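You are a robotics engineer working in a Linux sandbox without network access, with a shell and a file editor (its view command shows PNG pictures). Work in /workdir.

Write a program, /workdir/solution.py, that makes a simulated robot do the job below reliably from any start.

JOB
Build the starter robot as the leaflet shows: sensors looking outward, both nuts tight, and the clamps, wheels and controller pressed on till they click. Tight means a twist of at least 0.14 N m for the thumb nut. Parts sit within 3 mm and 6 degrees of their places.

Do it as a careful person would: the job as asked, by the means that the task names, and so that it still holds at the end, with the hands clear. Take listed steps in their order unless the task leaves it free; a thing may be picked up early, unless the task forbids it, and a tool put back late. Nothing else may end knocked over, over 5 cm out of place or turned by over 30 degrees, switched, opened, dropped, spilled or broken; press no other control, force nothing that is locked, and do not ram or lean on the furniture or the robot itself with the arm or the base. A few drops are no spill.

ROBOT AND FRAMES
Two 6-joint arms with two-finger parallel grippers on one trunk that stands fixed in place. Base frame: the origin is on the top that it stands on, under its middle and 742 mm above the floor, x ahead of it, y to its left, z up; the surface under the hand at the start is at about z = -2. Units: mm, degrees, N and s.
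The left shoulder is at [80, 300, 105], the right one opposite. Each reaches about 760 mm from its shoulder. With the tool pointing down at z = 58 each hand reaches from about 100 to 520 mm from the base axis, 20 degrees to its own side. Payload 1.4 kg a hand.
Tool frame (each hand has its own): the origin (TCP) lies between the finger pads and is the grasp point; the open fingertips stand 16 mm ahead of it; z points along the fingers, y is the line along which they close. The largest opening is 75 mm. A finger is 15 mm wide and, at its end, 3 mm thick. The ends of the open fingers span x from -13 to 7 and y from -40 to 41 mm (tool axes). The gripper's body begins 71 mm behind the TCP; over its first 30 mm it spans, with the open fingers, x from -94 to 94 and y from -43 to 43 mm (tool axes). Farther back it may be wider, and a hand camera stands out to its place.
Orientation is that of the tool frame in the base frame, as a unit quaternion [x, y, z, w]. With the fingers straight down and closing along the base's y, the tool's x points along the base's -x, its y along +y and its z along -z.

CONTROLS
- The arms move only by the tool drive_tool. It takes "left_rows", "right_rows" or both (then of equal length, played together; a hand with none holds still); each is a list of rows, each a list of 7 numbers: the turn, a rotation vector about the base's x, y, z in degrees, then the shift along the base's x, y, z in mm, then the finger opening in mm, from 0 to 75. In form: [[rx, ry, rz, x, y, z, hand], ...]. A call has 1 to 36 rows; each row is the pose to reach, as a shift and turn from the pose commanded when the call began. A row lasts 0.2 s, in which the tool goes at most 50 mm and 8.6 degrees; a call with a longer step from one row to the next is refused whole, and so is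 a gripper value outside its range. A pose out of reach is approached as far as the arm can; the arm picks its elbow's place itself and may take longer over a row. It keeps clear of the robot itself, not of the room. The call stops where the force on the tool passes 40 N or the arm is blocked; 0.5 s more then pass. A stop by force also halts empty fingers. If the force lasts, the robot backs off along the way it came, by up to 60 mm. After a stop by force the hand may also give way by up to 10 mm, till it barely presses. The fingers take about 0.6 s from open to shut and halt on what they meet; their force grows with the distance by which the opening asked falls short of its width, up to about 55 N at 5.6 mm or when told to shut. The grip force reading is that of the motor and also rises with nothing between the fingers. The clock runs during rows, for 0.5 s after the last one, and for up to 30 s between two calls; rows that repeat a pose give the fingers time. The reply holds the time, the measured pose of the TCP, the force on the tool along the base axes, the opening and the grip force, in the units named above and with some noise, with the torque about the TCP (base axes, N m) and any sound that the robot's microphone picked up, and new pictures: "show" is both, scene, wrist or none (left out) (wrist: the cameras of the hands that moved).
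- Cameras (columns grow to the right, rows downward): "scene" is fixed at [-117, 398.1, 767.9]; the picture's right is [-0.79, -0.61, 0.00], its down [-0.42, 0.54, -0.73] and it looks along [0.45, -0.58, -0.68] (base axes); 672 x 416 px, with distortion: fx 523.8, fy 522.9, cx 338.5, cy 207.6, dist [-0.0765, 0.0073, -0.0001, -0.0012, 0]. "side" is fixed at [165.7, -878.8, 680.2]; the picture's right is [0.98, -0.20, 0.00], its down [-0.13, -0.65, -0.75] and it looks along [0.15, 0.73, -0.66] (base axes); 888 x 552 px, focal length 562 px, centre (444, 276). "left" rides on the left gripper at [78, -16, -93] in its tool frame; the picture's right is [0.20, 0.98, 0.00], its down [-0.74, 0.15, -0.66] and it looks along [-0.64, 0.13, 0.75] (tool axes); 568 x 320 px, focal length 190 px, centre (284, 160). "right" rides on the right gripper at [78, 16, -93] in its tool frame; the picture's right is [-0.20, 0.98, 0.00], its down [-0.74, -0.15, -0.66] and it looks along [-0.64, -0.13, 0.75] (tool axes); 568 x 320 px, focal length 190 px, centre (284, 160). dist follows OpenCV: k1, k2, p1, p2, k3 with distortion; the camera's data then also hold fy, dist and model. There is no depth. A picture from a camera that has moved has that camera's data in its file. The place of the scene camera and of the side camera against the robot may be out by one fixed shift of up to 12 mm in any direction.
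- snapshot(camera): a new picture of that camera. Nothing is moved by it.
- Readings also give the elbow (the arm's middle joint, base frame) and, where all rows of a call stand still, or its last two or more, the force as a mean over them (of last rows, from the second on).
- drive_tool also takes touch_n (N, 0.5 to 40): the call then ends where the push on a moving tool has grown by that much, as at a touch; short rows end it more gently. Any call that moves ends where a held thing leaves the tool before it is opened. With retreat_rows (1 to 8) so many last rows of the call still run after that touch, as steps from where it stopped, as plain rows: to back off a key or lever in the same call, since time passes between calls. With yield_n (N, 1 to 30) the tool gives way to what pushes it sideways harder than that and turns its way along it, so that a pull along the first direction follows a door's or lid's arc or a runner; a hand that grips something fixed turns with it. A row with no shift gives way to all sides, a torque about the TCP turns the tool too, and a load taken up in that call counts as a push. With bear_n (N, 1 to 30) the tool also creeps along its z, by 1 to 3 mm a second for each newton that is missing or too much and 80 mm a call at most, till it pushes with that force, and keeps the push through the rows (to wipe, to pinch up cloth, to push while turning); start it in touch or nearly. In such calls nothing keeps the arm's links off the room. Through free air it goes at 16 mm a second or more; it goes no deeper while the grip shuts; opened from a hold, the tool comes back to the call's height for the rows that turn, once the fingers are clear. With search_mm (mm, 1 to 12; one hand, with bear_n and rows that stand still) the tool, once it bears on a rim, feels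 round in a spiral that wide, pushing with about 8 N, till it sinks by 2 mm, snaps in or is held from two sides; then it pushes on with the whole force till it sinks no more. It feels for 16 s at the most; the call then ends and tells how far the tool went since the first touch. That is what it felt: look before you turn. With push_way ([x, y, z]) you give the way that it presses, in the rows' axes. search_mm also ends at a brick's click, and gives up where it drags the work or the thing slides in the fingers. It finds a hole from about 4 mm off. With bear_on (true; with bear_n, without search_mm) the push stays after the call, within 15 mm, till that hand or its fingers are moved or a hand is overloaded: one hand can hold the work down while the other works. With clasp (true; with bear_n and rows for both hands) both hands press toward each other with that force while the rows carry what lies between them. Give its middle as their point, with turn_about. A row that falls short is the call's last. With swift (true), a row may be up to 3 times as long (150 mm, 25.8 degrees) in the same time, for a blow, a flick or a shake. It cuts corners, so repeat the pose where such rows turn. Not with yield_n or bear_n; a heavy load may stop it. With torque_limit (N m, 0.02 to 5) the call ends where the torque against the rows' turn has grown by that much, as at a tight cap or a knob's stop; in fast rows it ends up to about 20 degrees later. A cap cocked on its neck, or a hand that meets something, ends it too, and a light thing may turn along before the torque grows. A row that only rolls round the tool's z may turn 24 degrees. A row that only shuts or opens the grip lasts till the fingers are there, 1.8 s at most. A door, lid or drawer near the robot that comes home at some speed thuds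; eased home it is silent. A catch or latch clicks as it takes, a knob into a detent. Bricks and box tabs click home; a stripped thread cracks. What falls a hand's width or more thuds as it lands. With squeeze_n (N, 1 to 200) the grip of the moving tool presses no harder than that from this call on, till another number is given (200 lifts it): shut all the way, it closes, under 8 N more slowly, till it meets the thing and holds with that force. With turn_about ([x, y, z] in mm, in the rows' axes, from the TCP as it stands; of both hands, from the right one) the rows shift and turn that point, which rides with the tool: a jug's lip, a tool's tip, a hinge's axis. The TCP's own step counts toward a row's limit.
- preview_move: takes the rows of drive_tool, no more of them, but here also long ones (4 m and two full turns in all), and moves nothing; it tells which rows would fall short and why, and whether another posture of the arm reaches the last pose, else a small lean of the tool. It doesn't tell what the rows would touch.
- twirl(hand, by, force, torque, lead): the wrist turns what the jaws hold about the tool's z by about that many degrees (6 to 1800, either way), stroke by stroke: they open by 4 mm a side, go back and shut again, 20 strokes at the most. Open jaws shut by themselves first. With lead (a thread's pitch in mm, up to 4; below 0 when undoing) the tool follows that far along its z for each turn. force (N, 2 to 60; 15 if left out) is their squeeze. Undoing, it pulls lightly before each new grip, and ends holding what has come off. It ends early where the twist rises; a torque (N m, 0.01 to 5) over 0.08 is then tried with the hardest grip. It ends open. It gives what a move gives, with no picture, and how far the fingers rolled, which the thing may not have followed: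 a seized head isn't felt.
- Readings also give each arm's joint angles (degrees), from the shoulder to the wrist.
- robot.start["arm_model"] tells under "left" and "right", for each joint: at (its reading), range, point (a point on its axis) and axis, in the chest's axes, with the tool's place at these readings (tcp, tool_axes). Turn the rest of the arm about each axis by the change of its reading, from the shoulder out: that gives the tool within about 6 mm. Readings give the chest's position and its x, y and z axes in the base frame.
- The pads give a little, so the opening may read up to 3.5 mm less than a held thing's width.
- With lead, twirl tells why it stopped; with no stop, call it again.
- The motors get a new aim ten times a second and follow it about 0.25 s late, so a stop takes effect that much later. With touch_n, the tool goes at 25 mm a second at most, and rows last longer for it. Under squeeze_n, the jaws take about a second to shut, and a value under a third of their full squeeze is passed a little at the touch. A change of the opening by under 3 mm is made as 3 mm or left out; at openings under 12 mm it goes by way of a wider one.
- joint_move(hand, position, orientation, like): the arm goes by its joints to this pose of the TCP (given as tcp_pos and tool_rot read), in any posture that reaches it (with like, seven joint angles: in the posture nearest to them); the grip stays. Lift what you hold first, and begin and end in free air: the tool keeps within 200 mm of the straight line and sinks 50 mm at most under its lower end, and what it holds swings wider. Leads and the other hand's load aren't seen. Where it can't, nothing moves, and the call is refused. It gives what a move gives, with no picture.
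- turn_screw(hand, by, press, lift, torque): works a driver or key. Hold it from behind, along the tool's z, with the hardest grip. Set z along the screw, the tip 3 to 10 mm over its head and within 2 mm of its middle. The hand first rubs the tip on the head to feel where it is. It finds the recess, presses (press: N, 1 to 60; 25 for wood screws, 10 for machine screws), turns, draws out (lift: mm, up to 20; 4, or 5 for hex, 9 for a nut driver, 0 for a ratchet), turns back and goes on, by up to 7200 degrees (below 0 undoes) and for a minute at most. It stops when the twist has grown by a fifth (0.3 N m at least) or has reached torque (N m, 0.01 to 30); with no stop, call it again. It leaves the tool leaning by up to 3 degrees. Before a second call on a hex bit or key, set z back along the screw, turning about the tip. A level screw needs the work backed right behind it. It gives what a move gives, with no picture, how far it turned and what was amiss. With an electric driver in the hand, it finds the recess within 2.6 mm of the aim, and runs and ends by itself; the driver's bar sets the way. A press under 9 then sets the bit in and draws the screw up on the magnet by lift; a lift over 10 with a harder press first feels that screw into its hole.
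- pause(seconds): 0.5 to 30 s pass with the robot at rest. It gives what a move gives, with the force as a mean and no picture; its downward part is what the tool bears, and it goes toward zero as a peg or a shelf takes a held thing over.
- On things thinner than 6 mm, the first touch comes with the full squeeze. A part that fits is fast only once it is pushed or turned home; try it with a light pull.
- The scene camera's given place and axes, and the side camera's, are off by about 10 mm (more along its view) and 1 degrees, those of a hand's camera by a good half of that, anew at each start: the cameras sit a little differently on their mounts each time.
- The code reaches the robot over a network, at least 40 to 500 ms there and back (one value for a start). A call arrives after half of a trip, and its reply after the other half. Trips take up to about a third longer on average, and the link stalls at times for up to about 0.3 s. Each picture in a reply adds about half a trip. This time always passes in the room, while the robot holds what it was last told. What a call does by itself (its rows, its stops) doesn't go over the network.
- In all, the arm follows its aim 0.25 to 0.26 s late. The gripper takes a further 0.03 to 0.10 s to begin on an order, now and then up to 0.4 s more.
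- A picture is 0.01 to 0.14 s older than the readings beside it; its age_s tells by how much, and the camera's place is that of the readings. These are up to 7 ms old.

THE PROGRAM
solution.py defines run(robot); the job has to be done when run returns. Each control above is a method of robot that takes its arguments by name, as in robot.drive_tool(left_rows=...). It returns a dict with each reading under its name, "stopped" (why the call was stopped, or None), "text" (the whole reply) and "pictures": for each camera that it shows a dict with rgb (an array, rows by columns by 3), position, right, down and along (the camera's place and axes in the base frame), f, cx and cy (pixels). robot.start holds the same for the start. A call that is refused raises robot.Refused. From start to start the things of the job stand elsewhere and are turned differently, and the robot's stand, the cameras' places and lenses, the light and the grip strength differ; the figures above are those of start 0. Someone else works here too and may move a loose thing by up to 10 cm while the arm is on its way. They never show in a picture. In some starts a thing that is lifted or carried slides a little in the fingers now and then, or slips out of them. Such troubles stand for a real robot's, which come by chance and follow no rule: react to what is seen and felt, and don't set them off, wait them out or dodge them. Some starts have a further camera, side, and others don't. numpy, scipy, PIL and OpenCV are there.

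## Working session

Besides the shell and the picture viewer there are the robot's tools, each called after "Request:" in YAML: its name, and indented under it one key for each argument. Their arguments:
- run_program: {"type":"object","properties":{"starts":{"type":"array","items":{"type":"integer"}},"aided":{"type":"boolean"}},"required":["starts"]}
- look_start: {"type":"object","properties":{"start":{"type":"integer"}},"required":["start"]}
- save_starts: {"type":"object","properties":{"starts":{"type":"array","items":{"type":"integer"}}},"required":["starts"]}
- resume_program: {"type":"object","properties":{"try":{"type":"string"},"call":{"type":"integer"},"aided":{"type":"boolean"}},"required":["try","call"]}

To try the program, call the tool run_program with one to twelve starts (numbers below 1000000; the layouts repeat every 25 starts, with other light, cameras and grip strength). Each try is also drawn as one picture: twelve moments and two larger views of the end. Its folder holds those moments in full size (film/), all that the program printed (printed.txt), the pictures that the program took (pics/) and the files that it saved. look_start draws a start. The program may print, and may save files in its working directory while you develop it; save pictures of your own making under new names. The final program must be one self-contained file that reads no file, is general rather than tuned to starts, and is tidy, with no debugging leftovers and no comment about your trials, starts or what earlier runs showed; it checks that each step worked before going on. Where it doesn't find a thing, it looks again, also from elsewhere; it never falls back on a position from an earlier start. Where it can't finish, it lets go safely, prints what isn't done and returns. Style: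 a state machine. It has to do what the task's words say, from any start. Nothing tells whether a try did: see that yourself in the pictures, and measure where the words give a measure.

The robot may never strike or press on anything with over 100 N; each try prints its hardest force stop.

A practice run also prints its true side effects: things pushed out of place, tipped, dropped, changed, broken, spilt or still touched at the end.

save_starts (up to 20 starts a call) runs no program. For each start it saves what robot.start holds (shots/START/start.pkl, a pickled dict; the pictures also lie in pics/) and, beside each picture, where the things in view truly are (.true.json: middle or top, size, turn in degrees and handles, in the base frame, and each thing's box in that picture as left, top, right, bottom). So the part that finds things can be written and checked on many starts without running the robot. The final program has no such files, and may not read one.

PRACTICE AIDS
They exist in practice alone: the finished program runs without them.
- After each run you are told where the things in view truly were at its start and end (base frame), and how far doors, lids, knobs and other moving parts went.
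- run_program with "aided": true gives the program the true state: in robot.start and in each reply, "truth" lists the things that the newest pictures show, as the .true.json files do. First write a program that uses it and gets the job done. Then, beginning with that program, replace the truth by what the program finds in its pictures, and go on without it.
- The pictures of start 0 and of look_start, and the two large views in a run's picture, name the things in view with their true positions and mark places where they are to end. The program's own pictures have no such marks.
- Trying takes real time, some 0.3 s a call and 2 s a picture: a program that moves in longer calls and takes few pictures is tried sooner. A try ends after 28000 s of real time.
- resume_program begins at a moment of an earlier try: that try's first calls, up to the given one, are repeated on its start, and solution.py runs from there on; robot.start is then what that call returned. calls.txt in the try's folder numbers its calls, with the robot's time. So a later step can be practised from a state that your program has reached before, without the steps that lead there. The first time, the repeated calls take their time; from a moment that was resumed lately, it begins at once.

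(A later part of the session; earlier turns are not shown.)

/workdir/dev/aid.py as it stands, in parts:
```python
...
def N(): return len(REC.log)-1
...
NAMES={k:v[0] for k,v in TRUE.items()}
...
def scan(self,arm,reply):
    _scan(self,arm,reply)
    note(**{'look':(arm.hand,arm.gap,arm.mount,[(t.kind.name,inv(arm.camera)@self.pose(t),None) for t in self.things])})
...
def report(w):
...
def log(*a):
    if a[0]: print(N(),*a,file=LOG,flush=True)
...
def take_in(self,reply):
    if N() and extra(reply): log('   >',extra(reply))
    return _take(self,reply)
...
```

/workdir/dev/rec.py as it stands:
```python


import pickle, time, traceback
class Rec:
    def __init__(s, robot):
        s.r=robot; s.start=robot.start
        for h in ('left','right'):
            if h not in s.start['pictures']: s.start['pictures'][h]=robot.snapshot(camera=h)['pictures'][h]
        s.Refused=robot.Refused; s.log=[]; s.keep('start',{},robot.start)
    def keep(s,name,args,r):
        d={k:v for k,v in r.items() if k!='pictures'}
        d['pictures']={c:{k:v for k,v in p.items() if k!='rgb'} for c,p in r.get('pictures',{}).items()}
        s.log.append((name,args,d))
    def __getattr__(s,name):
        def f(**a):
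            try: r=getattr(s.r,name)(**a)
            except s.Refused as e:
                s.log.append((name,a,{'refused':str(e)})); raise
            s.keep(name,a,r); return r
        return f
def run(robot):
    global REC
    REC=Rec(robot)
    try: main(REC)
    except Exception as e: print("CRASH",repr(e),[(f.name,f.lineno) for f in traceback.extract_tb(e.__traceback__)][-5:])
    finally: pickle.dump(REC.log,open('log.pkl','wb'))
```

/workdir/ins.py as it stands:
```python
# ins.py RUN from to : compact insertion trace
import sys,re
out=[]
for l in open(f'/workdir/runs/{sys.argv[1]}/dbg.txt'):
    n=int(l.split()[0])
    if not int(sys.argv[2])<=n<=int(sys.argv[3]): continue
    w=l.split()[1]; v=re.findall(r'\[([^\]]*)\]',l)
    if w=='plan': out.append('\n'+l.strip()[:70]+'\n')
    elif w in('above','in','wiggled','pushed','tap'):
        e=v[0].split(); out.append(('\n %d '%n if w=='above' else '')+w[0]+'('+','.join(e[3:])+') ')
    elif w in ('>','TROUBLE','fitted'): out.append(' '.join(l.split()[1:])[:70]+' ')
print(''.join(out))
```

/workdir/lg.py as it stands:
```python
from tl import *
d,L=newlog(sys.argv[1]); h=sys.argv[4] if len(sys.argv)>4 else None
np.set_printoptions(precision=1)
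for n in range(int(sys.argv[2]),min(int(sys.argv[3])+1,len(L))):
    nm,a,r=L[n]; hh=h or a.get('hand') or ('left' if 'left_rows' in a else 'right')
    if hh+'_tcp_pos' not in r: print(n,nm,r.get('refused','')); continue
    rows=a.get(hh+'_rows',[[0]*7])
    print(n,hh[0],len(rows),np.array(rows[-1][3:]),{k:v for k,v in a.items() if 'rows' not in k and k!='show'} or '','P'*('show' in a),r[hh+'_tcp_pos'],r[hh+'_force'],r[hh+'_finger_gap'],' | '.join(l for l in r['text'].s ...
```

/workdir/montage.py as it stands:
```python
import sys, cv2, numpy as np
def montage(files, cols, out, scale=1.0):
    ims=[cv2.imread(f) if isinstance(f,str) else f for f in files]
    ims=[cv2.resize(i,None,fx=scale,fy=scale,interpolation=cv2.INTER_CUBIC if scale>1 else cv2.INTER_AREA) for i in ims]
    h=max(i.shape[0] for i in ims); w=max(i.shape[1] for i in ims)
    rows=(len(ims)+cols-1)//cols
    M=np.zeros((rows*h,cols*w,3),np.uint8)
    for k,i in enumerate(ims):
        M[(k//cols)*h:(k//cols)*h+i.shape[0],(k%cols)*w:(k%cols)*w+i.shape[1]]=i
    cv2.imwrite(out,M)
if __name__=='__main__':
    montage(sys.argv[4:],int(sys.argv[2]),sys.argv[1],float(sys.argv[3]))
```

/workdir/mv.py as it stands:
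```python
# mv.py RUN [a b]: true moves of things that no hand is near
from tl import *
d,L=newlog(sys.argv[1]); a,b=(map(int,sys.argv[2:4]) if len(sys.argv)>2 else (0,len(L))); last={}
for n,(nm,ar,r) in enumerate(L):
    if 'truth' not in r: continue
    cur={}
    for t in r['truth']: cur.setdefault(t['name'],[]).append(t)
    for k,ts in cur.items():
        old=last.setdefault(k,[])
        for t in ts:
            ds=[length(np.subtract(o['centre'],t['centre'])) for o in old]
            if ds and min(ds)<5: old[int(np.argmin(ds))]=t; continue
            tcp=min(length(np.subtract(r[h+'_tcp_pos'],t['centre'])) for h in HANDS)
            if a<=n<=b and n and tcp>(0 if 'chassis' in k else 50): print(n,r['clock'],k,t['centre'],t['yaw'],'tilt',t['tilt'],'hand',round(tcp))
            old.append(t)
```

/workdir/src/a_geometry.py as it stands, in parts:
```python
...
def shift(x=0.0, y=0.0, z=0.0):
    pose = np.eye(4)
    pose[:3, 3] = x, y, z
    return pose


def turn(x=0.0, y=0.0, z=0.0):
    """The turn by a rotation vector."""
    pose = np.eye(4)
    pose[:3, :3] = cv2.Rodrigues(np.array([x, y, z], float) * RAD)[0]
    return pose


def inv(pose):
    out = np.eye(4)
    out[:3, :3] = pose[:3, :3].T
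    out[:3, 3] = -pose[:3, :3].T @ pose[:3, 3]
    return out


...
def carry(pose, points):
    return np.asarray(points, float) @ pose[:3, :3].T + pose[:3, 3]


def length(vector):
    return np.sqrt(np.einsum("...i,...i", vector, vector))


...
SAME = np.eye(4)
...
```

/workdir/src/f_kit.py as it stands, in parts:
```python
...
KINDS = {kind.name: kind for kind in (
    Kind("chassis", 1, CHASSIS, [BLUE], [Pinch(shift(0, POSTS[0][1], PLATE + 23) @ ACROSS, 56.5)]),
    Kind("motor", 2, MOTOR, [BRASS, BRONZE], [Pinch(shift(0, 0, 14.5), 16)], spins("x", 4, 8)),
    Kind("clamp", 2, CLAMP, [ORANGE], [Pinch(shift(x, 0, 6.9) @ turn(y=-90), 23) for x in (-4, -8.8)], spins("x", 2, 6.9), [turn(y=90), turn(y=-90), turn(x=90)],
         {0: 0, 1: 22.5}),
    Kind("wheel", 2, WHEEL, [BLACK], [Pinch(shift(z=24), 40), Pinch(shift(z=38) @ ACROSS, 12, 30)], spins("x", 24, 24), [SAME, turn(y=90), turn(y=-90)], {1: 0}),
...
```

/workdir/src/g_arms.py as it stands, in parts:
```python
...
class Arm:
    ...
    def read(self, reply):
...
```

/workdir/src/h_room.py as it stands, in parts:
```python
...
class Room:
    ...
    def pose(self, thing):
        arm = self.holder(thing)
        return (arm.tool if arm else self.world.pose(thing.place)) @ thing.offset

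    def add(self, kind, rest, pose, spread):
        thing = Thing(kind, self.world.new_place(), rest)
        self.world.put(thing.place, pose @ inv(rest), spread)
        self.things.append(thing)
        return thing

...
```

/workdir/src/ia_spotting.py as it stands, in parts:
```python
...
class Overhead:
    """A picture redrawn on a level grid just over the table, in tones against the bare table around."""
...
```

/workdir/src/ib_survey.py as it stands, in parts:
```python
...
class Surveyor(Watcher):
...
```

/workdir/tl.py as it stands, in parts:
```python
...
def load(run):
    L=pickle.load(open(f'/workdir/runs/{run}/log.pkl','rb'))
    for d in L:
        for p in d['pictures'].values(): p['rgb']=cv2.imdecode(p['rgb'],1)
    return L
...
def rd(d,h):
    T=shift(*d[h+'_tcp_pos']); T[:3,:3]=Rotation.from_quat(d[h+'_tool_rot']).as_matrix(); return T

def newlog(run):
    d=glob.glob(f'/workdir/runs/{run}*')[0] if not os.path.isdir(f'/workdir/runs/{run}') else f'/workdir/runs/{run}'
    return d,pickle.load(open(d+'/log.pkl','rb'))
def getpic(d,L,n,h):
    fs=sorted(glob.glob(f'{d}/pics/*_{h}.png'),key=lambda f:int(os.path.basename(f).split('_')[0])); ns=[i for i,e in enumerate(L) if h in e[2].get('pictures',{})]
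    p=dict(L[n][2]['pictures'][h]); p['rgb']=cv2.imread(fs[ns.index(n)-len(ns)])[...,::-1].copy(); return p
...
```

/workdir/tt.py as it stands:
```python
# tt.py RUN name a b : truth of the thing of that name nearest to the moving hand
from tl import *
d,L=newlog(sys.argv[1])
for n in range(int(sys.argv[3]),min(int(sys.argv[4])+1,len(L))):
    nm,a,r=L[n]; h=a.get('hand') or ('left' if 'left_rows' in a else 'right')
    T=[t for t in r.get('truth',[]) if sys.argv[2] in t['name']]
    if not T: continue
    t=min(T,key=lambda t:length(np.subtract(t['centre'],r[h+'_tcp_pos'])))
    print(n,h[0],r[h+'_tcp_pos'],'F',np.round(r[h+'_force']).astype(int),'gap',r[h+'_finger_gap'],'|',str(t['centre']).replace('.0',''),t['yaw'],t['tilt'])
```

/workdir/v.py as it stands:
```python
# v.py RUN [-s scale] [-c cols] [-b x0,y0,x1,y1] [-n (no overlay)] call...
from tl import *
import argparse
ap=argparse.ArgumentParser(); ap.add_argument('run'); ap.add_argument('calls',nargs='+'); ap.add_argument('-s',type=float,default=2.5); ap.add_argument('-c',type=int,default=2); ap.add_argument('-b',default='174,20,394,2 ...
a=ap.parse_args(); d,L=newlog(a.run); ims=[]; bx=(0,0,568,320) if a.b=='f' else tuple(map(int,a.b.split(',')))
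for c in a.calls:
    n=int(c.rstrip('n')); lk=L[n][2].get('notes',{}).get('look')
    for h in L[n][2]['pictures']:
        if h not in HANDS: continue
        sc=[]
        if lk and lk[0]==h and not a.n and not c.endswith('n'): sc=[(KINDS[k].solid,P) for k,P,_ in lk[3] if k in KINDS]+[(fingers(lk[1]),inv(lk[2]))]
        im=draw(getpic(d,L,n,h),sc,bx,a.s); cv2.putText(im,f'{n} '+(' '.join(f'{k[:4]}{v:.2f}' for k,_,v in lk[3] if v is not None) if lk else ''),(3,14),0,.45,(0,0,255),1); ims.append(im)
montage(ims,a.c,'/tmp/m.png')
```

```bash
cd /workdir && for s in 11 6 19; do echo == $s; python3 ins.py 027_start$s 0 250; done
```

```text
== 11

41 plan motor 2 left [239.9 160.4] [311.3  96.2] [0, 0]

 54 a(-0.3,0.5,10.8) i(-1.2,0.,5.2) i(0.2,0.,2.8) i(0.1,-0.1,0.2) p(0.1,-0.,0.3) fitted motor True 0.1 0.56 T[285, 73, 16]-82/0 [ 0 0 -1]/90 
62 plan motor 2 left [273.4 -64.9] [316.4  48.3] [-11, -11]

 81 a(-0.4,-0.5,10.9) i(2.2,1.2,9.) i(1.7,2.2,7.2) i(0.9,1.6,5.5) i(0.9,0.8,4.4) i(0.9,-0.,3.4) i(0.9,-0.,1.7) i(1.,0.1,1.6) p(1.3,-0.1,-1.2) fitted motor True 0.2 0.49 T[287, 73, 16]-82/0 [ 0 -1 -1]/90 
93 plan clamp 45 left [185.2 139.1] [335. 225.] [0, 0]

110 plan clamp 32 left [337.4 217.1] [410.  268.1] [-45, 34]
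TROUBLE the clamp is not where it was [('take', 1970), ('pick', 1708), 
114 plan clamp 50 left [465.7 -51.7] [285. -50.] [-22, -22]

133 plan clamp 38 right [284.8 -50.2] [214.9 -79.9] [-45, 34]
TROUBLE the clamp is not where it was [('deliver', 1978), ('set_down', 
194 plan clamp 15 right [211.4 -77.4] [311.4 108.3] [-11, -11]
TROUBLE the chassis is not where it was [('deliver', 1975), ('fit', 18 
213 plan clamp 25 right [304.4 129.3] [305.1 -79.9] [0]

221 plan clamp 11 left [309.6 -75.2] [324.8 121.1] [0, 0]

 236 a(-0.3,0.7,17.7) i(-0.3,0.3,12.3) i(-0.5,0.1,6.7) i(0.2,0.1,1.8) > heard: snap p(0.2,0.2,0.5) fitted clamp True -0.0 0.72 T[300, 90, 16]-81/0 [0 1 0]/0 TROUBLE no clamp can be brought to its place [('choose', 1948), ('plan TROUBLE no clamp can be brought to its place [('choose', 1948), ('plan TROUBLE no clamp can be brought to its place [('choose', 1948), ('plan TROUBLE no clamp can be brought to its place [('choose', 1948), ('plan 
== 6

22 plan motor 2 right [234.5 -71.6] [ 322.5 -113. ] [0, 0]

 40 a(-0.2,0.3,14.8) i(-0.3,0.,14.3) w(0.6,-0.3,13.6) i(-0.2,-0.,14.5) w(0.7,0.6,14.) i(-0.,-0.1,14.4) w(0.1,-1.3,14.6) i(-0.1,-0.1,14.5) w(-1.,1.2,14.7) i(-0.1,-0.1,15.) w(1.3,-0.8,14.) i(0.1,-0.2,14.4) 
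 68 a(0.,-0.6,14.9) i(-0.1,-0.6,14.2) w(0.3,0.3,13.7) i(0.2,-0.5,14.4) w(-0.9,1.4,14.4) i(0.2,-0.4,14.6) w(1.4,0.1,13.8) i(0.3,-0.3,14.6) w(-1.7,1.1,15.) i(0.,-0.5,14.7) w(-0.5,1.8,14.2) i(0.,-0.6,14.5) 
 97 a(-0.1,-0.7,14.4) i(-0.4,-0.7,14.2) w(1.7,-0.5,13.2) i(0.,-0.8,14.5) w(-1.,0.6,14.8) i(0.,-0.8,14.9) w(-0.1,1.8,14.) i(0.1,-0.5,14.8) w(0.6,-1.9,14.1) i(0.3,-0.9,14.1) w(-0.9,1.1,15.) i(-0.,-0.8,15.) 
 130 a(0.1,-0.2,14.8) TROUBLE the motor does not go in [('deliver', 1975), ('fit', 1848)] 
132 plan motor 2 right [ 313.9 -115.7] [ 321.2 -114.6] [0]

 136 a(0.6,-0.1,14.5) i(0.4,-0.1,14.1) w(-0.7,1.4,14.4) i(0.4,0.1,14.7) w(-0.2,1.5,14.5) i(0.3,0.1,14.2) w(-0.,-1.2,15.2) i(0.5,-0.3,14.5) w(-0.2,1.8,14.) i(0.1,-0.3,14.5) w(1.5,0.2,13.9) i(0.5,-0.3,14.1) 
 166 a(0.3,-0.6,14.7) i(0.1,-0.3,14.1) w(-0.4,-1.1,14.9) i(0.2,-0.7,14.) w(-0.8,1.1,14.) i(0.1,-0.6,14.4) w(0.9,0.7,13.9) i(0.3,-0.5,14.1) w(-1.2,0.8,14.7) i(0.3,-0.5,14.4) w(-0.1,1.7,14.1) i(0.2,-0.4,14.2) 
 197 a(-0.1,-0.5,14.5) i(0.,-0.2,14.1) w(1.6,-0.4,13.2) i(0.4,-0.3,13.9) w(-1.3,0.5,14.6) i(0.3,-0.4,14.1) w(-0.2,1.7,14.2) i(0.4,-0.1,14.4) w(0.8,-1.6,14.3) i(0.5,-0.5,14.1) w(-1.2,1.3,14.8) i(0.4,-0.5,14.3) 
 228 a(0.1,-0.4,14.5) TROUBLE the motor does not go in [('deliver', 1975), ('fit', 1848)] 
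230 plan motor 2 right [ 313.9 -115.6] [ 321.4 -114.6] [0]

 236 a(0.3,-0.,12.7) i(1.9,-1.,9.1) i(1.7,-0.2,9.1) w(-1.3,0.9,9.7) i(1.8,-0.1,9.5) w(-0.8,2.1,9.8) i(2.2,0.,9.7) 
== 19

17 plan motor 2 left [176.8  59.1] [284.9  47.1] [0, 0]

 33 a(0.4,0.3,12.5) i(0.4,-0.7,7.8) i(0.3,-0.2,5.) i(0.4,-0.2,3.9) i(0.5,-0.2,3.8) p(0.1,0.1,0.1) fitted motor True 1.3 0.57 T[312, 24, 17]1/0 [0 0 0]/90 
42 plan motor 2 right [391.2 -99.5] [337.8  42.2] [-11, -11]

 56 a(-0.4,-0.,11.8) i(0.5,1.2,10.1) i(0.9,0.5,7.8) i(1.3,0.8,6.4) i(0.8,0.1,4.9) i(1.2,0.8,4.9) w(-1.7,-0.5,3.) i(0.1,0.2,2.4) p(-0.3,0.6,2.) w(1.2,-0.3,1.8) i(-0.1,0.4,1.5) p(-0.2,0.3,1.1) fitted motor True 1.4 0.51 T[313, 23, 17]1/0 [0 0 1]/90 
75 plan clamp 49 left [392.4 186.8] [160.  25.] [0, 0]

94 plan clamp 35 left [161.3  24. ] [385.  143.1] [-34, 34]

115 plan clamp 9 left [386.1 152.7] [283.5  37.8] [0, 0]

 133 a(0.6,-0.1,18.7) i(2.2,-1.1,14.8) i(-1.,-0.1,12.7) i(0.3,-0.4,9.1) i(1.5,0.2,6.4) i(0.9,0.1,3.1) p(0.7,0.1,3.5) w(-1.9,-1.9,3.3) p(0.5,0.1,3.3) w(-0.3,0.7,3.) > heard: snap p(-0.3,0.2,2.3) fitted clamp True 0.6 0.65 T[311, 21, 17]1/0 [-1 0 0]/0 
153 plan clamp 54 left [487.7 135.7] [385. 150.] [-11, -11]

172 plan clamp 39 right [386.6 149.2] [189.9 -54.9] [-34, 34]

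190 plan clamp 14 right [187.3 -53.6] [328.8  36.1] [-11, -11]

 203 a(-0.6,-0.4,17.6) i(-0.4,-0.1,13.5) i(-0.1,0.2,10.6) i(0.1,0.3,7.8) i(1.,0.,4.) > heard: snap p(1.5,0.1,-0.9) fitted clamp True 0.0 0.06 T[304, 17, 53]1/1 [-1 0 -1]/1 
214 plan wheel 11 right [320.7 207.1] [363.3  35. ] [-10, -11]
TROUBLE the wheel is not where it was [('take', 1970), ('pick', 1708), 
218 plan wheel 18 right [ 183.3 -158.9] [257.3  35.7] [-11, -11]
TROUBLE the wheel is not where it was [('take', 1970), ('pick', 1708), 
228 plan wheel 11 right [320.7 206.4] [363.3  34.9] [-10, -11]
TROUBLE the wheel is not where it was [('take', 1970), ('pick', 1708), 
232 plan wheel 18 right [ 181.8 -160. ] [257.3  35.7] [-11, -11]
TROUBLE the wheel is not where it was [('take', 1970), ('pick', 1708), 
```

```bash
cd /workdir && python3 mv.py 027_start11; grep -v " in \|wigg\|pushed" runs/027_start11/dbg.txt | sed -n 9,32p | cut -c1-130; python3 - <<'EOF'
from tl import *
for n in (41,93,110,114,194):
    s=pickle.load(open(f'runs/027_start11/state_{n}.pkl','rb'))
    print(n,[(k[:6],s['state'][p].round().astype(int).tolist(),round(b,1)) for k,p,o,r,se,b,l,h,known,arm in s['things'] if k in('deck','clamp','chassis') and p is not None])
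EOF
python3 v.py 027_start6 31 40 -s 2.5 -b 174,40,394,220
```

```text
210 759.0 robot chassis [297.0, 86.0, 16.0] -83.0 tilt 0 hand 62
210 759.0 square motor [328.0, 58.0, 11.0] 7.0 tilt 90 hand 86
92  release 4.0 0.2
93  fitted motor True 0.2 0.49 T[287, 73, 16]-82/0 [ 0 -1 -1]/90
93 plan clamp 45 left [185.2 139.1] [335. 225.] [0, 0]
102  picked -1.2 [-0.1 -0.8  0.1 -0.5  0.1  1.9]
107  set 8.0
108  release 10.0 -0.2
110 plan clamp 32 left [337.4 217.1] [410.  268.1] [-45, 34]
112 TROUBLE the clamp is not where it was [('take', 1970), ('pick', 1708), ('straddle', 1701), ('watch', 1690)]
114 plan clamp 50 left [465.7 -51.7] [285. -50.] [-22, -22]
125  picked -1.0 [ 0.   0.3 -0.   1.8  0.1  2.2]
130  set 0.2
131  release 5.0 0.0
133 plan clamp 38 right [284.8 -50.2] [214.9 -79.9] [-45, 34]
145  picked -1.0 [0.  0.  0.1 1.6 0.  3. ]
150  set 0.4
151  release 10.0 0.0
153 TROUBLE the clamp is not where it was [('deliver', 1978), ('set_down', 1759), ('watch', 1690)]
194 plan clamp 15 right [211.4 -77.4] [311.4 108.3] [-11, -11]
203  picked -0.9 [ 0.2  0.2 -0.1  0.1 -0.  -2.8]
210 TROUBLE the chassis is not where it was [('deliver', 1975), ('fit', 1846), ('line_up', 1778), ('watch', 1690)]
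213 plan clamp 25 right [304.4 129.3] [305.1 -79.9] [0]
218  set 1.1
219  release 10.0 0.1
221 plan clamp 11 left [309.6 -75.2] [324.8 121.1] [0, 0]
41 [('chassi', [286, 69, -84], np.float64(2.3)), ('clamp', [463, -57, 119], np.float64(2.3)), ('clamp', [184, 140, 57], np.float64(2.3))]
93 [('chassi', [289, 69, -83], np.float64(2.3)), ('clamp', [465, -58, 118], np.float64(2.3)), ('clamp', [185, 139, 57], np.float64(2.3))]
110 [('chassi', [288, 74, -82], np.float64(2.3)), ('clamp', [465, -52, 119], np.float64(2.3)), ('clamp', [337, 217, -83], np.float64(2.3))]
114 [('chassi', [289, 74, -82], np.float64(2.3)), ('clamp', [466, -52, 119], np.float64(2.3))]
194 [('chassi', [288, 74, -82], np.float64(2.3)), ('clamp', [211, -77, 132], np.float64(2.3)), ('deck', [355, 257, -97], 2.3), ('clamp', [334, 209, -91], np.float64(0.7))]
```

View /tmp/m.png

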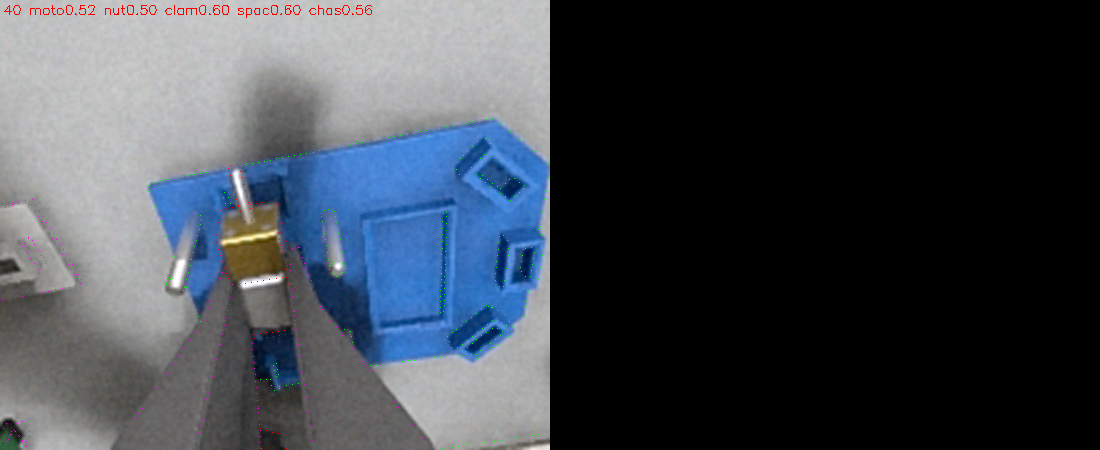

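```bash
cd /workdir && python3 lg.py 027_start6 32 42 | cut -c1-120; python3 dp.py 027_start6 motor 29 41; grep -n "^4[01] " runs/027_start6/dbg.txt; python3 - <<'EOF'
from tl import *
d,L=newlog('027_start6')
for n in (36,41): print(L[n][2]['right_joint angles'],L[n][2]['right_torque'],L[n][2]['right_elbow'])
EOF
```

```text
32 r 3 [-0.  -1.2 35.1  0. ]  P [244.7, -49.1, 69.2] [-0.8, -1.4, -0.4] 15.3 
33 r 20 [ 90.9 -54.   -0.1   0. ]  P [336.1, -100.1, 73.1] [0.3, -0.2, 0.8] 15.3 
34 r 5 [ -1.5  -3.9 -22.7   0. ]  P [334.1, -105.1, 50.1] [0.9, 0.1, -0.6] 15.3 
35 r 2 [ 0.8  1.  -4.6  0. ]  P [334.1, -105.1, 44.8] [-1.3, -0.5, -1.3] 15.3 
36 r 2 [ 0.8  1.  -2.1  0. ]  P [336.4, -103.3, 42.8] [0.1, -0.1, -0.7] 15.3 
37 r 2 [-1.6 -0.9  2.1  0. ]  P [334.9, -103.8, 42.5] [1.6, 0.5, -0.5] 15.3 
38 r 2 [-0.2 -0.1  0.3  0. ]  P [334.1, -104.8, 42.9] [0.2, -0.1, -0.1] 15.3 
39 r 2 [ 3.4  1.1 -2.1  0. ]  P [337.6, -103.1, 42.1] [-1.0, 0.3, -0.4] 15.3 
40 r 2 [-0.3  0.  -3.9  0. ]  P [338.0, -103.2, 41.6] [0.0, -0.6, 0.8] 15.3 
41 r 6 [-0.6  0.2 -9.4  0. ]  P [337.4, -101.6, 41.3] [2.0, 2.0, 6.6] 15.3 
42 r 2 [-2.5 -0.  -0.   0. ]   [337.1, -101.5, 41.3] [0.7, 1.0, 7.0] 15.3 
29 r tool [ 6.2 -0.1 16.3] sup 0.52 0.56 tcp over table 24.2 read-that -1.6 err [ 0.2 -1.  -0.5]
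32 r tool [ 6.5 -0.6 15.6] sup 0.51 0.57 tcp over table 70.8 read-that -1.6 err [ 1.  -0.5  0.8]
33 r tool [ 6.5 -0.5 16.2] sup 0.5 0.56 tcp over table 77.1 read-that -4.0 err [-0.  -1.3  0.2]
34 r tool [ 6.5 -0.6 16.2] sup 0.48 0.54 tcp over table 54.8 read-that -4.7 err [ 0.4 -1.3  0.1]
35 r tool [ 6.6 -0.6 16.2] sup 0.46 0.55 tcp over table 49.7 read-that -4.9 err [ 0.5 -1.3  0.1]
36 r tool [ 6.6 -0.5 16.2] sup 0.47 0.56 tcp over table 47.7 read-that -4.9 err [ 0.  -1.1 -0. ]
37 r tool [ 6.6 -0.6 16.2] sup 0.46 0.55 tcp over table 47.3 read-that -4.8 err [ 0.4 -1.4  0.6]
38 r tool [ 9.2 -0.7 12.4] sup 0.53 0.55 tcp over table 47.7 read-that -4.8 err [ 2.9 -1.4  3.9]
39 r tool [ 9.3 -1.  12.3] sup 0.53 0.55 tcp over table 47.1 read-that -5.0 err [ 2.4 -0.4  3.5]
40 r tool [ 9.3 -1.1 12.2] sup 0.52 0.56 tcp over table 46.9 read-that -5.3 err [ 2.2 -0.2  3.5]
41 r tool [ 9.2 -0.9 12.4] sup 0.53 0.56 tcp over table 46.7 read-that -5.4 err [ 2.  -0.5  4. ]
[ 83.1  20.1 -96.3]
3:40  above [ 0.1  0.   0.1 -0.2  0.3 14.8] T[356, -81, 23]-176/0 [-2  1 11]/89
4:41   in [-0.1  0.3  0.  -0.3  0.  14.3] [2.  2.  6.6] T[356, -81, 23]-176/0 [-2  1 10]/89
[32.0, 22.7, 0.0, 95.8, 58.9, 90.5, 29.4] [-0.01, 0.01, 0.0] [163.0, -234.9, 349.0]
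[31.9, 24.3, 0.0, 94.0, 60.1, 89.7, 28.0] [-0.11, -0.13, 0.01] [169.0, -232.0, 346.0]
```

View /workdir/runs/027_start6/film.png

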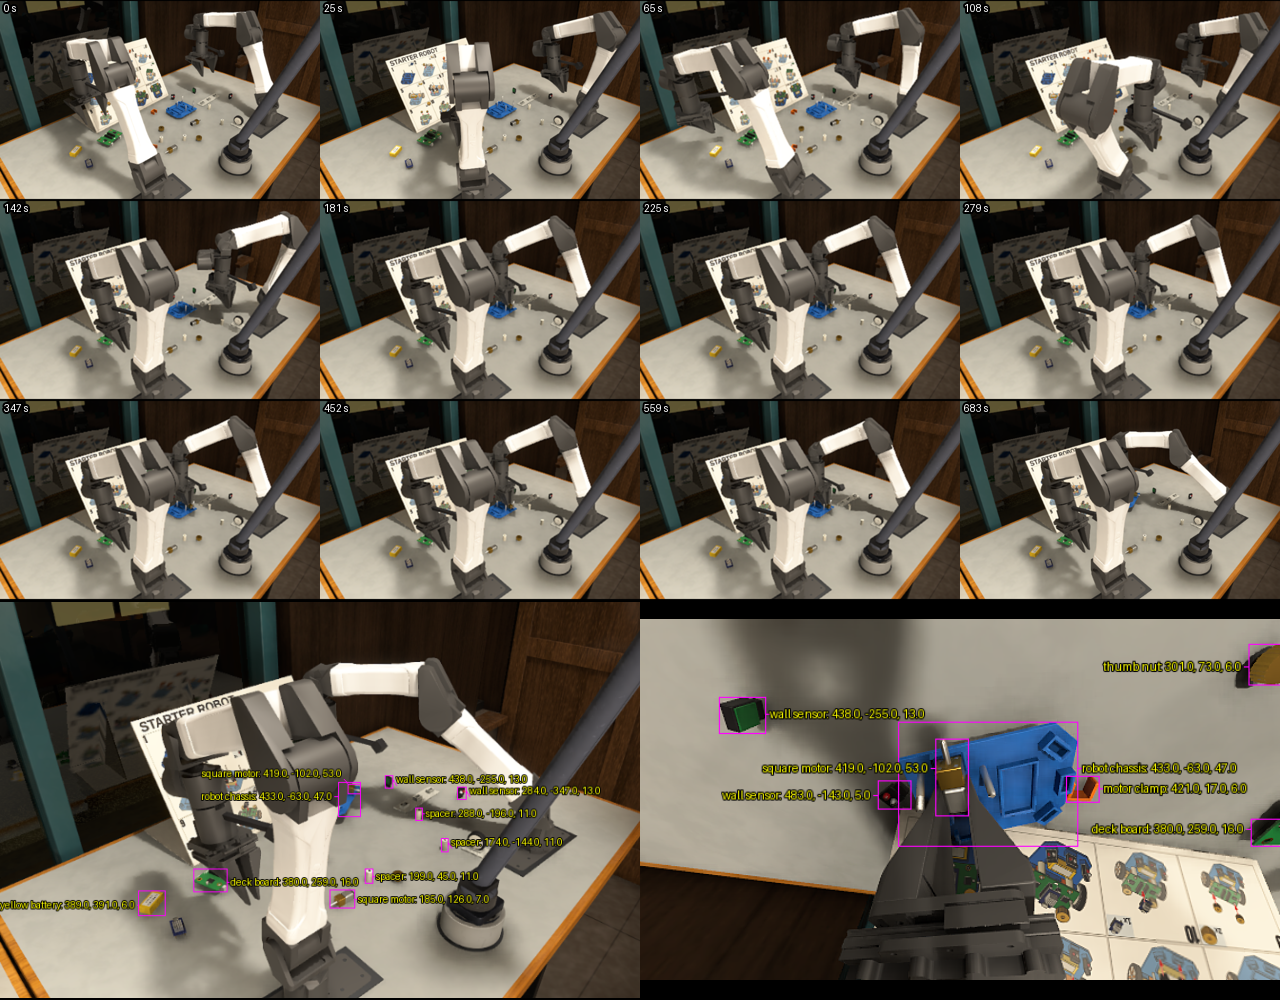

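```bash
cd /workdir && python3 lg.py 027_start11 204 211 | cut -c1-120; python3 tt.py 027_start11 clamp 150 153; cat t_sv.py; python3 - <<'EOF'
from tl import *
d,L=newlog('027_start11')
for n in range(41):
    lk=L[n][2].get('notes',{}).get('look')
    if not lk: continue
    h=lk[0]; C=rd(L[n][2],h)@lk[2]; m=carry(inv(C),[344,268,8]); px=m[:2]/m[2]*190+(284,160)
    if m[2]>0 and 0<px[0]<568 and 0<px[1]<320 and length(m)<380: print(n,h,px.round(),round(length(m)),[k for k,_,_ in lk[3] if k=='deck'],end='; ')
EOF
```

```text
204 l 14 [-208.7   54.3    5.3   14. ]   [179.3, 356.7, 107.0] [0.0, 0.1, -0.2] 14.3 
205 r 14 [ 98.2 180.9  12.7   0. ]  P [307.6, 104.6, 82.6] [-0.9, -2.3, -0.9] 22.1 
206 r 6 [ -4.1   3.1 -24.7   0. ]  P [304.5, 106.4, 55.3] [0.2, 0.8, 0.6] 22.1 
207 r 2 [-1.1  1.8 -1.2  0. ]  P [302.8, 109.7, 57.0] [-0.7, -1.3, 0.0] 22.1 
208 r 3 [ 0.9 -1.8 -6.3  0. ]  P [303.2, 109.1, 47.3] [2.0, 2.3, 0.3] 22.1 
209 r 4 [ 0.1 -0.5  5.4  0. ]  P [306.7, 112.4, 52.5] [-1.3, -3.4, -0.9] 22.1 
210 r 2 [ 3.9 11.4 -3.5  0. ]  P [316.1, 132.8, 51.8] [-0.4, -1.0, -0.2] 22.1 
211 r 1 [0 0 0 0] {'hand': 'right', 'position': [316.10000000000014, 132.8000000000001, 51.79999999999998], 'orientation
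150 r [211.2, -78.0, 14.6] F [1 0 2] gap 22.0 | [210, -76, 2] -45.0 11
151 r [212.8, -77.9, 13.7] F [1 1 1] gap 33.0 | [212, -78, 1] -45.0 0
152 r [212.6, -77.7, 13.8] F [-1  0  1] gap 33.0 | [212, -78, 1] -45.0 0
153 r [230.0, -96.6, 47.3] F [0 0 0] gap 33.0 | [212, -78, 1] -45.0 0
from tl import *
import time
exec(open('dev/rec.py').read()); exec(open('dev/aid.py').read())
def full(d,L,n):
    r=dict(L[n][2]); r['pictures']={h:getpic(d,L,n,h) for h in r.get('pictures',{})}; return r
class Fake:
    Refused=Exception
    def __init__(s,r): s.start=r
if __name__=='__main__':
  for run in sys.argv[1:]:
    d,L=newlog(run); REC=Rec(Fake(full(d,L,0))); w=Surveyor(REC); leaf=[e[2]['notes']['leaf'] for e in L if 'leaf' in e[2].get('notes',{})][0]
    w.leaflet=w.add(KINDS['leaflet'],SAME,leaf,0)
    for n,(nm,a,r) in enumerate(L):
        w.take_in(r); REC.log.append(L[n])
        for arm in w.arms:
            if n and arm.hand in r['pictures']: w.scan(arm,full(d,L,n))
        if n in (8,13): w.refine_leaflet()
    report(w); t=time.time(); w.refine_leaflet(); print(apart(leaf,w.pose(w.leaflet)),time.time()-t,len(w.viewpoints(10)),time.time()-t)
3 left [337.  86.] 204 []; 16 left [397. 109.] 242 []; 24 left [246.  61.] 189 []; 37 left [296.  37.] 191 []; 38 left [541. 102.] 333 []; 
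```

```bash
cd /workdir && python3 dp.py 027_start11 clamp 200 210; python3 - <<'EOF'
from tl import *
np.set_printoptions(precision=1)
d,L=newlog('027_start11')
for n in range(206,211): print(n,np.array(L[n][1]['right_rows'][-1]),L[n][2]['right_joint angles'],[ (t['centre'],t['yaw']) for t in L[n][2]['truth'] if 'chassis' in t['name']])
EOF
python3 v.py 027_start11 24 37 153 209 -s 2 -b 184,0,404,200
```

```text
200 r tool [ 1.1 -0.4 16.7] sup 0.57 0.5 tcp over table 26.0 read-that -7.7 err [-1.2 -1.6 -0.1]
203 r tool [ 1.9 -0.1 15.8] sup 0.6 0.5 tcp over table 71.7 read-that -7.6 err [ 0.1 -0.9  0.3]
205 r tool [ 1.9 -0.2 15.8] sup 0.44 0.52 tcp over table 87.4 read-that -4.8 err [0.2 0.6 1.1]
206 r tool [ 1.9 -0.2 16.7] sup 0.34 0.5 tcp over table 60.1 read-that -4.8 err [-0.   0.5 -0.1]
207 r tool [ 1.9 -0.1 15.8] sup 0.39 0.48 tcp over table 61.9 read-that -4.9 err [-0.2  0.2  0.6]
208 r tool [ 1.9 -0.2 15.9] sup 0.44 0.49 tcp over table 51.8 read-that -4.5 err [0.2 0.4 0.3]
209 r tool [ 1.9 -0.3 16. ] sup 0.4 0.47 tcp over table 57.7 read-that -5.2 err [-0.1  0.4  0.2]
210 r tool [ 2.  -0.3 14.8] sup 0.39 0.21 tcp over table 55.6 read-that -3.8 err [-9.7 13.6  1.2]
[ 80.3  12.9 -97.7]
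206 [ -0.4   0.3   0.1  -4.1   3.1 -24.7   0. ] [59.3, 47.0, 0.0, 53.4, 69.2, 81.8, -37.7] [([287.0, 73.0, 16.0], -82.0)]
207 [-2.  -0.7 -0.  -1.1  1.8 -1.2  0. ] [60.3, 48.8, 0.0, 49.7, 71.7, 83.5, -37.2] [([287.0, 73.0, 16.0], -82.0)]
208 [ 1.5  0.4  0.1  0.9 -1.8 -6.3  0. ] [59.9, 47.6, 0.0, 54.2, 68.0, 82.7, -37.4] [([286.0, 72.0, 16.0], -81.0)]
209 [-8.3 -1.   0.2  0.1 -0.5  5.4  0. ] [61.2, 60.8, 0.0, 28.6, 85.7, 87.1, -36.7] [([287.0, 74.0, 16.0], -82.0)]
210 [ 1.4 -1.3  0.3  3.9 11.4 -3.5  0. ] [61.7, 64.6, 0.0, 21.3, 84.8, 88.0, -36.3] [([297.0, 86.0, 16.0], -83.0)]
```

View /tmp/m.png

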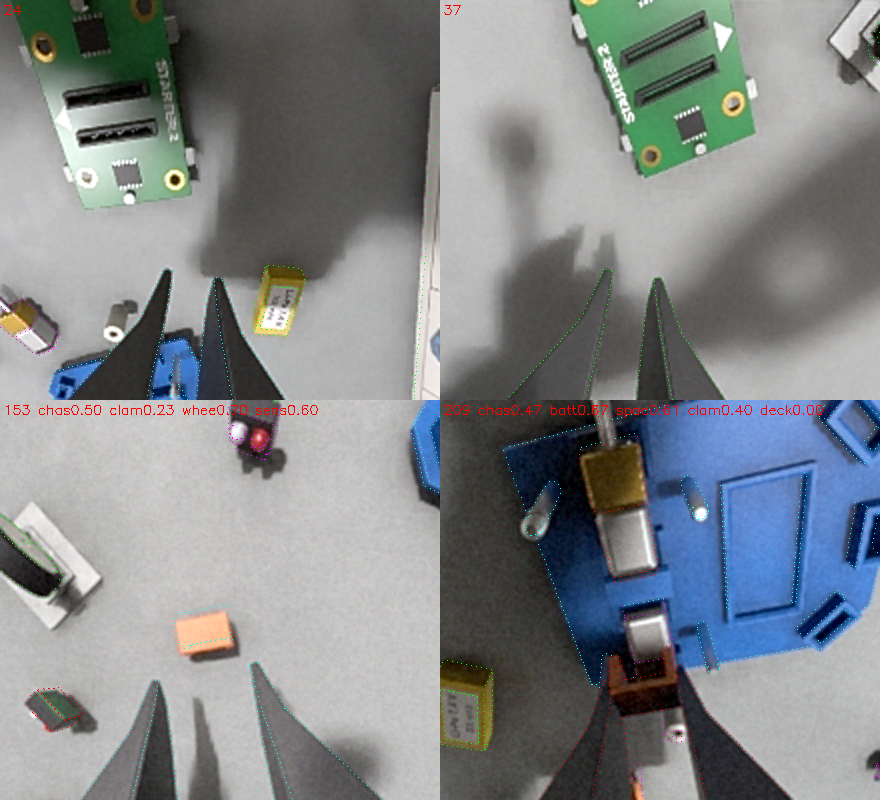

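```bash
cd /workdir && cat > t_sv.py <<'EOF'
# t_sv.py RUN... : replay the first survey, keep all finds with their errors in /tmp/sv_RUN.pkl
from tl import *
import time
exec(open('dev/rec.py').read()); exec(open('dev/aid.py').read())
def full(d,L,n):
    r=dict(L[n][2]); r['pictures']={h:getpic(d,L,n,h) for h in r.get('pictures',{})}; return r
class Fake:
    Refused=Exception
    def __init__(s,r): s.start=r
OUT=[]
_f=Overhead.finds
def finds(s,kind,rests):
    for f in _f(s,kind,rests):
        m=carry(s.camera,f.middle); e=min([length(m[:2]-p[:2]) for k,p in KNOWN if k==kind.name],default=999)
        OUT.append(dict(run=run,n=N()-1,k=kind.name,m=m,sup=f.support,hue=f.hue,shown=f.shown,e=e,dist=length(f.middle),lead=f.lead)); yield f
Overhead.finds=finds
if __name__=='__main__':
  for run in sys.argv[1:]:
    d,L=newlog(run); REC=Rec(Fake(full(d,L,0))); w=Surveyor(REC); OUT.clear()
    last=min(int(re.findall(r'_(\d+).pkl',f)[0]) for f in glob.glob(d+'/state_*.pkl')); s=pickle.load(open(f'{d}/state_{last}.pkl','rb'))
    x,y,a=[s['state'][t[1]] for t in s['things'] if t[0]=='leaflet'][0]
    KNOWN=[(t[0],s['state'][t[1]]) for t in s['things'] if t[5]>1.4]+[(NAMES[t['name']],np.array(t['centre'])) for e in L[:last] for t in e[2].get('truth',[]) if t['name'] in NAMES]
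    w.leaflet=w.add(KINDS['leaflet'],SAME,shift(x,y)@turn(z=a),0)
    for n,(nm,a,r) in enumerate(L[:last+1]):
        if 'refused' in r: continue
        w.take_in(r); REC.log.append(L[n])
        for arm in w.arms:
            if a.get('show')=='wrist' and arm.hand in r['pictures']: w.scan(arm,full(d,L,n))
    report(w); pickle.dump((OUT,getattr(w,'odd',None),getattr(w,'shown',None),[(t.kind.name,w.pose(t)) for t in w.things]),open(f'/tmp/sv{os.environ.get("TAG","")}_{run}.pkl','wb'))
EOF
(TAG=a python3 t_sv.py 027_start11 021_start2 021_start14 & TAG=a python3 t_sv.py 027_start6 027_start19 021_start17 ; wait) 2>&1 | grep -v "^[0-9]* *>" | tail; ls runs/021_start2
```

```text
err 7 4 9 9 10 11 7 deck[475.0, 257.0]:13 11 12 sensor[509.0, -208.0]:15 10 10 10 10 11 | lack [] unsure [] table -5.5
Traceback (most recent call last):
  File "/workdir/t_sv.py", line 20, in <module>
    last=min(int(re.findall(r'_(\d+).pkl',f)[0]) for f in glob.glob(d+'/state_*.pkl')); s=pickle.load(open(f'{d}/state_{last}.pkl','rb'))
ValueError: min() iterable argument is empty
err 4 5 3 4 4 2 5 deck[344.0, 268.0]:999 6 4 3 7 7 6 8 3 | lack ['deck'] unsure [] table -6.2
Traceback (most recent call last):
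  File "/workdir/t_sv.py", line 20, in <module>
    last=min(int(re.findall(r'_(\d+).pkl',f)[0]) for f in glob.glob(d+'/state_*.pkl')); s=pickle.load(open(f'{d}/state_{last}.pkl','rb'))
ValueError: min() iterable argument is empty
calls.txt
film
film.png
log.pkl
pics
printed.txt
solution.py
```

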